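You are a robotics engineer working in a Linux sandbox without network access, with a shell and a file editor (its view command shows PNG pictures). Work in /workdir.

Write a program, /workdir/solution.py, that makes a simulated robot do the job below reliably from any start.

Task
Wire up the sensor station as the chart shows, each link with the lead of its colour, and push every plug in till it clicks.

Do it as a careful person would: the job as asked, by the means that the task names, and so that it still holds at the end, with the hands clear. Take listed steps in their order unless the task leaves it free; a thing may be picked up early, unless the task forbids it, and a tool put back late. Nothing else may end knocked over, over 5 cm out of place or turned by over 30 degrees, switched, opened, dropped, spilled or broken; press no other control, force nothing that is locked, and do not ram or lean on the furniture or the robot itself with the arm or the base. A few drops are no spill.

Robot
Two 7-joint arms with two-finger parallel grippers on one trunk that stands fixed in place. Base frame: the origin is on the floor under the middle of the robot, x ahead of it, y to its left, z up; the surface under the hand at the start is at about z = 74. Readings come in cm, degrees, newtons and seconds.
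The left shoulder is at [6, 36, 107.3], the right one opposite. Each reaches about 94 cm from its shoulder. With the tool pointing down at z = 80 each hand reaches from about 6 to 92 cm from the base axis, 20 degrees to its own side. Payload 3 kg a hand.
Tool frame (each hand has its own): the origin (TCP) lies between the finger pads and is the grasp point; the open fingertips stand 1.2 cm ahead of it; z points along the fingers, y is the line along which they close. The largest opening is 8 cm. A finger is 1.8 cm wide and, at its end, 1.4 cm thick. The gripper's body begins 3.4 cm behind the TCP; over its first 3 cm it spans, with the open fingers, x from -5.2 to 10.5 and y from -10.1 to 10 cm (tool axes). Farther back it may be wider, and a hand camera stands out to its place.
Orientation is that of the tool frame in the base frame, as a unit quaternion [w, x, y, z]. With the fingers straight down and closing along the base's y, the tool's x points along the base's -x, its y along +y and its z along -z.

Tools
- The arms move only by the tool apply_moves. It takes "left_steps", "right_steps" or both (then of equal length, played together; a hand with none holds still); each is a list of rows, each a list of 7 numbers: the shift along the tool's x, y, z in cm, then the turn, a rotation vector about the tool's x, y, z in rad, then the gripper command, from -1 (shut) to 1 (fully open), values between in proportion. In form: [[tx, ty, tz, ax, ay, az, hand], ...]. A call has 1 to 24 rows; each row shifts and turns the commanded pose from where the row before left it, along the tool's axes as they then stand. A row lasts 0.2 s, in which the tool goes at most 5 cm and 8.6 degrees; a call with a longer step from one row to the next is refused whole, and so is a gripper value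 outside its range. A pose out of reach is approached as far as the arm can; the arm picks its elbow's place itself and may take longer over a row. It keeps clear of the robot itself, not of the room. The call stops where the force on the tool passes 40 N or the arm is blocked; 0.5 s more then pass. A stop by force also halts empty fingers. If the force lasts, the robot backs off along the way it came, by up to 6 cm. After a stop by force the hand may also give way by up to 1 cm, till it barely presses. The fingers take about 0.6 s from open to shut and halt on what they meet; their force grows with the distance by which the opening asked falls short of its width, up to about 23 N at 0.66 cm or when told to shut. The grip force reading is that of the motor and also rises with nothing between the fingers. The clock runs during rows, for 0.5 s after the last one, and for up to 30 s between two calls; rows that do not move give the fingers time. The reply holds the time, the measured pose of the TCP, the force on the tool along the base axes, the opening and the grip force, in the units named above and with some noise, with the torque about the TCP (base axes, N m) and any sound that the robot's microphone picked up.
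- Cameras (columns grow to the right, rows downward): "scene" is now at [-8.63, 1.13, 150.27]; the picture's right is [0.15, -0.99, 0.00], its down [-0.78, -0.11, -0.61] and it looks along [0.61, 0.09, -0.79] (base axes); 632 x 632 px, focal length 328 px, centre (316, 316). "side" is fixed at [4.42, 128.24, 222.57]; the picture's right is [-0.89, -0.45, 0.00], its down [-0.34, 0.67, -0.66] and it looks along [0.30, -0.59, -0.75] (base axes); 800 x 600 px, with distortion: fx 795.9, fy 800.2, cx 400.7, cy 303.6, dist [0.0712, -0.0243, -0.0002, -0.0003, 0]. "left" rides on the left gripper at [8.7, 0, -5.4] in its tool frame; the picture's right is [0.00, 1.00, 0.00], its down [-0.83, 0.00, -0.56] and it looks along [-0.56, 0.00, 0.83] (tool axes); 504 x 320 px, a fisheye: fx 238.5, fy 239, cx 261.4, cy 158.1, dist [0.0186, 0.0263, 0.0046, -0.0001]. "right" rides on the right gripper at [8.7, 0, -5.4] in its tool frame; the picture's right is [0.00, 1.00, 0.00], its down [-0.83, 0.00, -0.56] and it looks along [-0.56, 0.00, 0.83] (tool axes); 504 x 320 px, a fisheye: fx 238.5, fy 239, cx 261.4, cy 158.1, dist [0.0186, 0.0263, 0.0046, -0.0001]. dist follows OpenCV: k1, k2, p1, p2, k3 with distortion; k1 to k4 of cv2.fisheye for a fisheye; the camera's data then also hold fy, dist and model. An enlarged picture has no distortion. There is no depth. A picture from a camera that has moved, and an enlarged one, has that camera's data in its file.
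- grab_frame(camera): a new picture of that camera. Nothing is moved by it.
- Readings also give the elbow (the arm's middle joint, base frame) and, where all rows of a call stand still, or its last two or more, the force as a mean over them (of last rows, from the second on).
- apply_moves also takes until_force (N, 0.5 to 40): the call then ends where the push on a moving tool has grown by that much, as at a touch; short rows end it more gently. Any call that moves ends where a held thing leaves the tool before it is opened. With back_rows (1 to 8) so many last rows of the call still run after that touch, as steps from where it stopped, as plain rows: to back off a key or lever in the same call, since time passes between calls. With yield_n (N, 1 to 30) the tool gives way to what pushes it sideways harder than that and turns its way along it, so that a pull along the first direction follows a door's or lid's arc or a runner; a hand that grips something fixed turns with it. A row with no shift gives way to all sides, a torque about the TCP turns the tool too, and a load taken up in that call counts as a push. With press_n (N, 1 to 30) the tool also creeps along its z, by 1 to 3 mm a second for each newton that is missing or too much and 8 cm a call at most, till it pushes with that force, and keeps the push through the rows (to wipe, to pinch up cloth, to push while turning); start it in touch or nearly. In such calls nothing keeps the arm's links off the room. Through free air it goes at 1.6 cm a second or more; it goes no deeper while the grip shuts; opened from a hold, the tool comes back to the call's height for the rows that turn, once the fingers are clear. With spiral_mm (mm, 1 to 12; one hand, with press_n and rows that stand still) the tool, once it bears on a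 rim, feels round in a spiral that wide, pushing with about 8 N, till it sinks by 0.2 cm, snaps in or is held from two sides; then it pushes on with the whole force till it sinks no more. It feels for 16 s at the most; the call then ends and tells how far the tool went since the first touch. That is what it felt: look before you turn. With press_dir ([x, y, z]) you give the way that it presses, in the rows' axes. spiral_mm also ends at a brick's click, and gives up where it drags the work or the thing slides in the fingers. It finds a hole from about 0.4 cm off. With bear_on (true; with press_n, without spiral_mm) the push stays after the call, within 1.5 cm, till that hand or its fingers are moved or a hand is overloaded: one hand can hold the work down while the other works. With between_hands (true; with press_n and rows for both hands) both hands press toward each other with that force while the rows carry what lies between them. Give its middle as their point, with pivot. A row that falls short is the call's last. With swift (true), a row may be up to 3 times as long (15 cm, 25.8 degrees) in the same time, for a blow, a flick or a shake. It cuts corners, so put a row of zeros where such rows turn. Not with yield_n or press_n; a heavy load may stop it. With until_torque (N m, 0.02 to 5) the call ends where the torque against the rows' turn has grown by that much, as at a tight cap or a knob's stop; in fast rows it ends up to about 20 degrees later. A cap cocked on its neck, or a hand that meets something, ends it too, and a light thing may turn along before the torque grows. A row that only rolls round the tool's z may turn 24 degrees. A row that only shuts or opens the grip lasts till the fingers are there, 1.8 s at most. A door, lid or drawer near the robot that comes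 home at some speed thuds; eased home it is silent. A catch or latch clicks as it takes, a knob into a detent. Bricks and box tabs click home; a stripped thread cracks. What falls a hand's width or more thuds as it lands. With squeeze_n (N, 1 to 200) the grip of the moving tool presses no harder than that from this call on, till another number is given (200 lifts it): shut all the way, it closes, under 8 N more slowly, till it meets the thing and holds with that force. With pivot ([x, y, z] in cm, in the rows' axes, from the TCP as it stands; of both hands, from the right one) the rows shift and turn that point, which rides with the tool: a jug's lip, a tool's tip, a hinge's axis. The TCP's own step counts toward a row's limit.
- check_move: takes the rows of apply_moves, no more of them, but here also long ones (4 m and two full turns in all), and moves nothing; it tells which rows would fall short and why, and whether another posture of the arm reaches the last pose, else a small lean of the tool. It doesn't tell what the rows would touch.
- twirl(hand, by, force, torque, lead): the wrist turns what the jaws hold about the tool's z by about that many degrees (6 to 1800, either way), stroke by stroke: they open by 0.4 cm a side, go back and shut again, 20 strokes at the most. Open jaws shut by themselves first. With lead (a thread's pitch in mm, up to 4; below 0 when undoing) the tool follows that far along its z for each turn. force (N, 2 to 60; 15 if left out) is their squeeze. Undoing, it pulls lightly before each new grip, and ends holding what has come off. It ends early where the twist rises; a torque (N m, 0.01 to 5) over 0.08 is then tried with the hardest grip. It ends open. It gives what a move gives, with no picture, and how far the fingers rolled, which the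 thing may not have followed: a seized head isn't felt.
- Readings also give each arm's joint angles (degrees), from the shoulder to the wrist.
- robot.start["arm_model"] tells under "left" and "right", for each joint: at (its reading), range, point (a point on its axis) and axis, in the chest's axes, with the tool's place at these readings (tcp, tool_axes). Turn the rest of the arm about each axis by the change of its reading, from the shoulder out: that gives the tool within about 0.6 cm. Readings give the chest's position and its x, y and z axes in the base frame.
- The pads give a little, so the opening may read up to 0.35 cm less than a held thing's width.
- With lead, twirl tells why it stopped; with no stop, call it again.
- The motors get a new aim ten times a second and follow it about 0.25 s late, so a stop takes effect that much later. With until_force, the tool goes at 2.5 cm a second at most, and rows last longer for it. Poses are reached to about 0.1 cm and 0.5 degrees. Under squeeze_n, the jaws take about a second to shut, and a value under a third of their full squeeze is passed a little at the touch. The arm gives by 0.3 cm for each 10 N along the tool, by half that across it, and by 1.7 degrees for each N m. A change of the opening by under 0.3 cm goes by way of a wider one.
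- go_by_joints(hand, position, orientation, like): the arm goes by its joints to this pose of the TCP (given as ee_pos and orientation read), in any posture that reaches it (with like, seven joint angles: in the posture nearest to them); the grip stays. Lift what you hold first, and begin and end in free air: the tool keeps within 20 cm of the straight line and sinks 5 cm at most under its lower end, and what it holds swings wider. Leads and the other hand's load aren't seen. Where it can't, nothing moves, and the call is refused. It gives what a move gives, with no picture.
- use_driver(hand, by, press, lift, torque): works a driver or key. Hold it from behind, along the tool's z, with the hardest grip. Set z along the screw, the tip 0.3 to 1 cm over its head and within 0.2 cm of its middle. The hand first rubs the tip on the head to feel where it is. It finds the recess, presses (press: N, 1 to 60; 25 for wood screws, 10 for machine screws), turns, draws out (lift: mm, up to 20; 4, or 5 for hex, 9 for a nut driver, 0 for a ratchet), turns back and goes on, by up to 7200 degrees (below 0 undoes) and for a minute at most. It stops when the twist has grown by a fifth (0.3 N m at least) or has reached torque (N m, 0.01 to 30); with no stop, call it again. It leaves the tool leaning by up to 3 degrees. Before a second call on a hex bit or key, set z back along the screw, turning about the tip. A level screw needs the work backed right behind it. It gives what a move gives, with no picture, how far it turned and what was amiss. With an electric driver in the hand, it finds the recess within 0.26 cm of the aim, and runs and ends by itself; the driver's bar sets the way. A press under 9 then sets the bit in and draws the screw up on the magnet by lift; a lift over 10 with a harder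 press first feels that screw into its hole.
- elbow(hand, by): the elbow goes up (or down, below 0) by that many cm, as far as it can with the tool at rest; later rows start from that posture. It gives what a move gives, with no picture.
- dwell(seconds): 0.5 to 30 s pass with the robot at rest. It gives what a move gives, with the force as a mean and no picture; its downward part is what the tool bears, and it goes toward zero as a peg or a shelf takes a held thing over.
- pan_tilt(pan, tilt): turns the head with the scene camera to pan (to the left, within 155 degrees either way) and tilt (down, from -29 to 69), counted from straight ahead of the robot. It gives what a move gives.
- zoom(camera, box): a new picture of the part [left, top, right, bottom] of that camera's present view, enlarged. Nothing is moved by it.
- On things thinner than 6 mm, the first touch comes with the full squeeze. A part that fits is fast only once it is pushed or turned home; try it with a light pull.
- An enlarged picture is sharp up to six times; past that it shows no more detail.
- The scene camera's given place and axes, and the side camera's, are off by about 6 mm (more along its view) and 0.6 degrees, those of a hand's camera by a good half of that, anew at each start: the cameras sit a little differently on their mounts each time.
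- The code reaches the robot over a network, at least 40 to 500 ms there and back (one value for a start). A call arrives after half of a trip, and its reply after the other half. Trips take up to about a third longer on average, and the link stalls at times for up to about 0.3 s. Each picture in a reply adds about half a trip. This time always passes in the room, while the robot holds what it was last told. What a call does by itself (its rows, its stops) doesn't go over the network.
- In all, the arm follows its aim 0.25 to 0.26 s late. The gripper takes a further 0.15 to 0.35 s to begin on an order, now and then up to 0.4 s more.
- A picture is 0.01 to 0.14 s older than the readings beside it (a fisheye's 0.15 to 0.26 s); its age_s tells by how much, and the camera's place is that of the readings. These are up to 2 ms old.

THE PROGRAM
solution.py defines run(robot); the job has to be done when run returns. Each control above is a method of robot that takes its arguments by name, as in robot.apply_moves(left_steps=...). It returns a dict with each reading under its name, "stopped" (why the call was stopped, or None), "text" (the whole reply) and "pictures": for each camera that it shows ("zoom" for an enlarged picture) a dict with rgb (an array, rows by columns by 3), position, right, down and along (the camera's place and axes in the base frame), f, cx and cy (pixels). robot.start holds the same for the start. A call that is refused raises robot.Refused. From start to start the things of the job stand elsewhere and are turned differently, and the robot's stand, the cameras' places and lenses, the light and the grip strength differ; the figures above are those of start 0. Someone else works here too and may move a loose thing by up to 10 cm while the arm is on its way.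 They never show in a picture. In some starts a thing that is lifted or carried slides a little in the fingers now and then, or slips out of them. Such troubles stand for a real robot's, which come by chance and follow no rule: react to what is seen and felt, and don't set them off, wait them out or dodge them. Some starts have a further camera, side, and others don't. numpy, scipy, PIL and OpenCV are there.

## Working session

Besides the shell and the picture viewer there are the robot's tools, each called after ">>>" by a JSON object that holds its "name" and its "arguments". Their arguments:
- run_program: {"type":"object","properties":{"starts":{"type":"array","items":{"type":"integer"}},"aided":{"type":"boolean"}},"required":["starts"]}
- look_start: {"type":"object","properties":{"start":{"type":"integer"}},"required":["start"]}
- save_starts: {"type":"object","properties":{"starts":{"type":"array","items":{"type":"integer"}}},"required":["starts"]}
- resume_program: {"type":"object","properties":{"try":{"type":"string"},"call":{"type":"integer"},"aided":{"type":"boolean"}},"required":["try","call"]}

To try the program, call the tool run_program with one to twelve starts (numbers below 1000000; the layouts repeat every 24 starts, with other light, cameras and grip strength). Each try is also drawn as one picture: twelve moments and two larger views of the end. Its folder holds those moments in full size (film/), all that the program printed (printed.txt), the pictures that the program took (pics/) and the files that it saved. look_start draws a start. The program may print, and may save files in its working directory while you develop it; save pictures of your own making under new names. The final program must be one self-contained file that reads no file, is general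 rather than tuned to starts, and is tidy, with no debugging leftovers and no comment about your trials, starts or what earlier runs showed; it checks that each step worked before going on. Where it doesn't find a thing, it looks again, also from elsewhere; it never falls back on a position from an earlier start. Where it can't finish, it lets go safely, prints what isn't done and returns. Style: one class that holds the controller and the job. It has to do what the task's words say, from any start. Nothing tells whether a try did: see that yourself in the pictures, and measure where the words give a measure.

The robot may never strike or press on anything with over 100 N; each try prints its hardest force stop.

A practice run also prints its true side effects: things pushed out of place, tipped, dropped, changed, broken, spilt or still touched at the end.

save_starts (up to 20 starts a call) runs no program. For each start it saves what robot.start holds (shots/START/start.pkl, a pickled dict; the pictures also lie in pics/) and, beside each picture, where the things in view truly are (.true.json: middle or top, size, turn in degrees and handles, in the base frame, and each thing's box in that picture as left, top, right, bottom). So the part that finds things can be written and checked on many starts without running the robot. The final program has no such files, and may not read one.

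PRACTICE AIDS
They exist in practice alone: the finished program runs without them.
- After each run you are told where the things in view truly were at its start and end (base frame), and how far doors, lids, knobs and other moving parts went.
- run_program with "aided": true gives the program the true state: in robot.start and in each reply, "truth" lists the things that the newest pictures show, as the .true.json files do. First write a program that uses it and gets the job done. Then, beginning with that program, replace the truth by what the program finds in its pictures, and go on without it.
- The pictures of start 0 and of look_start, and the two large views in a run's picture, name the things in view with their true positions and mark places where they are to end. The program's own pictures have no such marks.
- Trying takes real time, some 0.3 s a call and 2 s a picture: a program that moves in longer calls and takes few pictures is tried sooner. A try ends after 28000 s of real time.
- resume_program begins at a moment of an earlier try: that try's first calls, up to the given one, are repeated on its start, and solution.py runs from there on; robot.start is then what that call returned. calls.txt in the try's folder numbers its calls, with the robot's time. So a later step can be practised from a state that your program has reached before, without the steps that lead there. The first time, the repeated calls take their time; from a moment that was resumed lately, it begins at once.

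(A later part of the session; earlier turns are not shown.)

View /workdir/tmp/b.png

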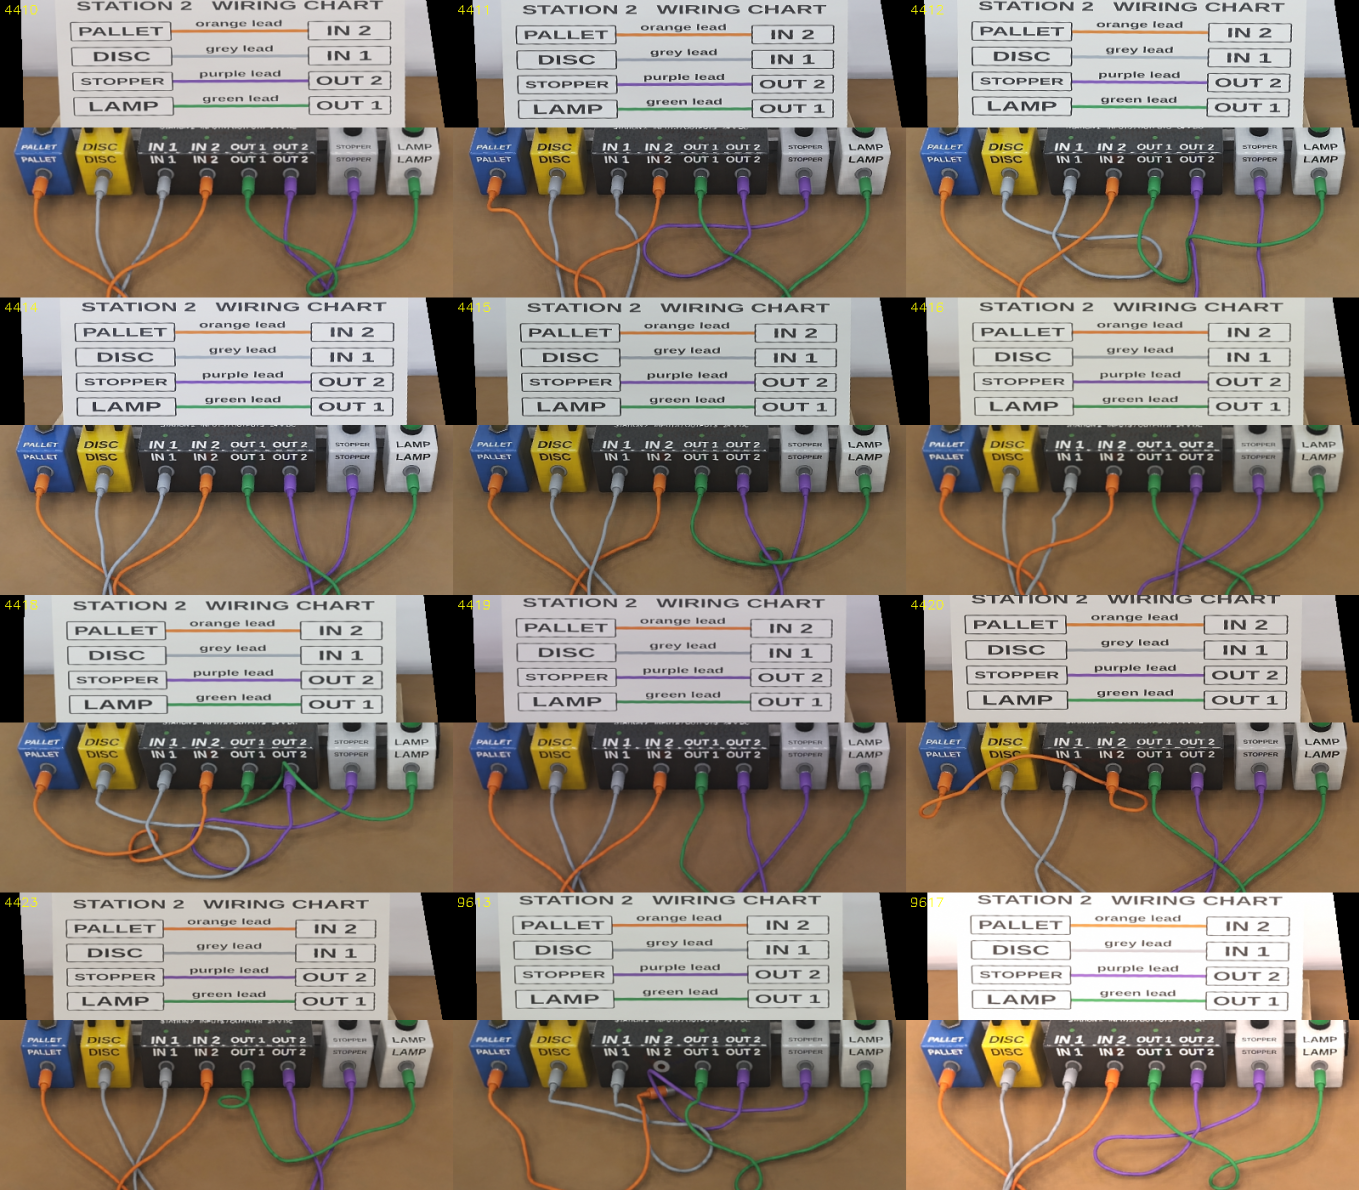

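View /workdir/tmp/a.png

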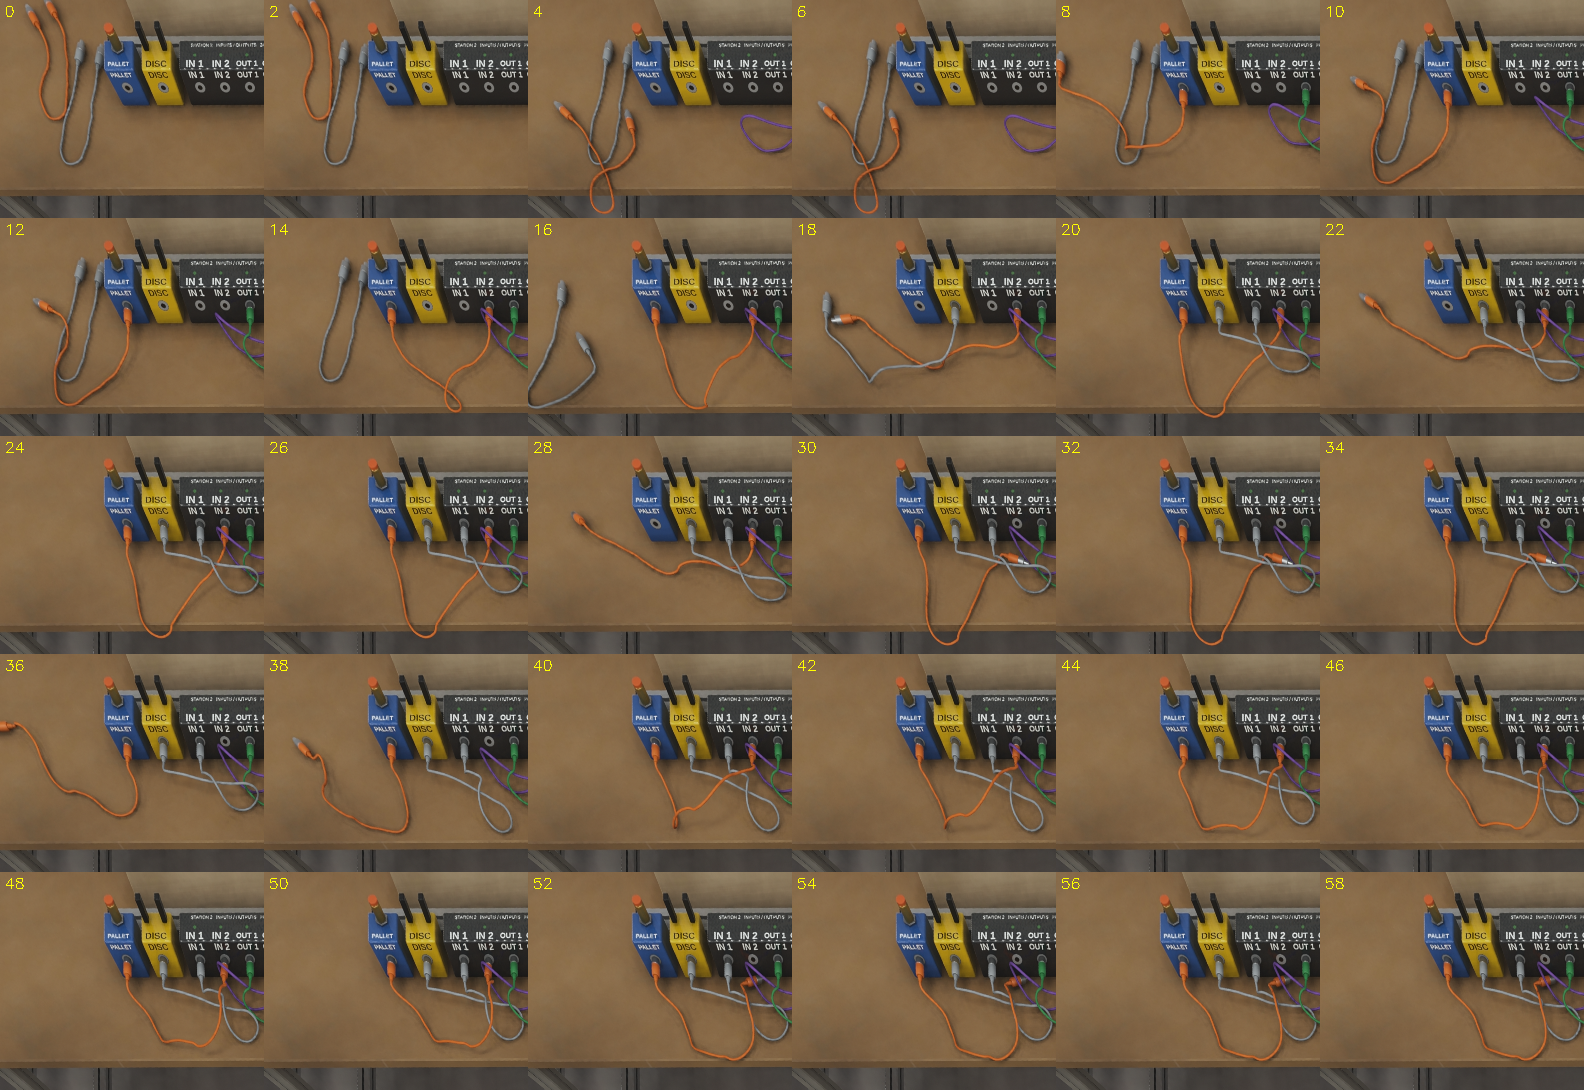

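```bash
cd /workdir && cmp solution.py solution_037.bak && echo "same as tested build" && python3 -c "import ast;t=ast.parse(open('solution.py').read());print([ (type(n).__name__,n.name) for n in t.body if isinstance(n,ast.ClassDef) or (isinstance(n,ast.FunctionDef) and n.name=='run')])" && wc -l solution.py && grep -nE "truth|open\(|imwrite|imread|pickle|np\.save|np\.load" solution.py | head
```

```text
same as tested build
[('ClassDef', 'Wiring'), ('FunctionDef', 'run')]
1350 solution.py
```

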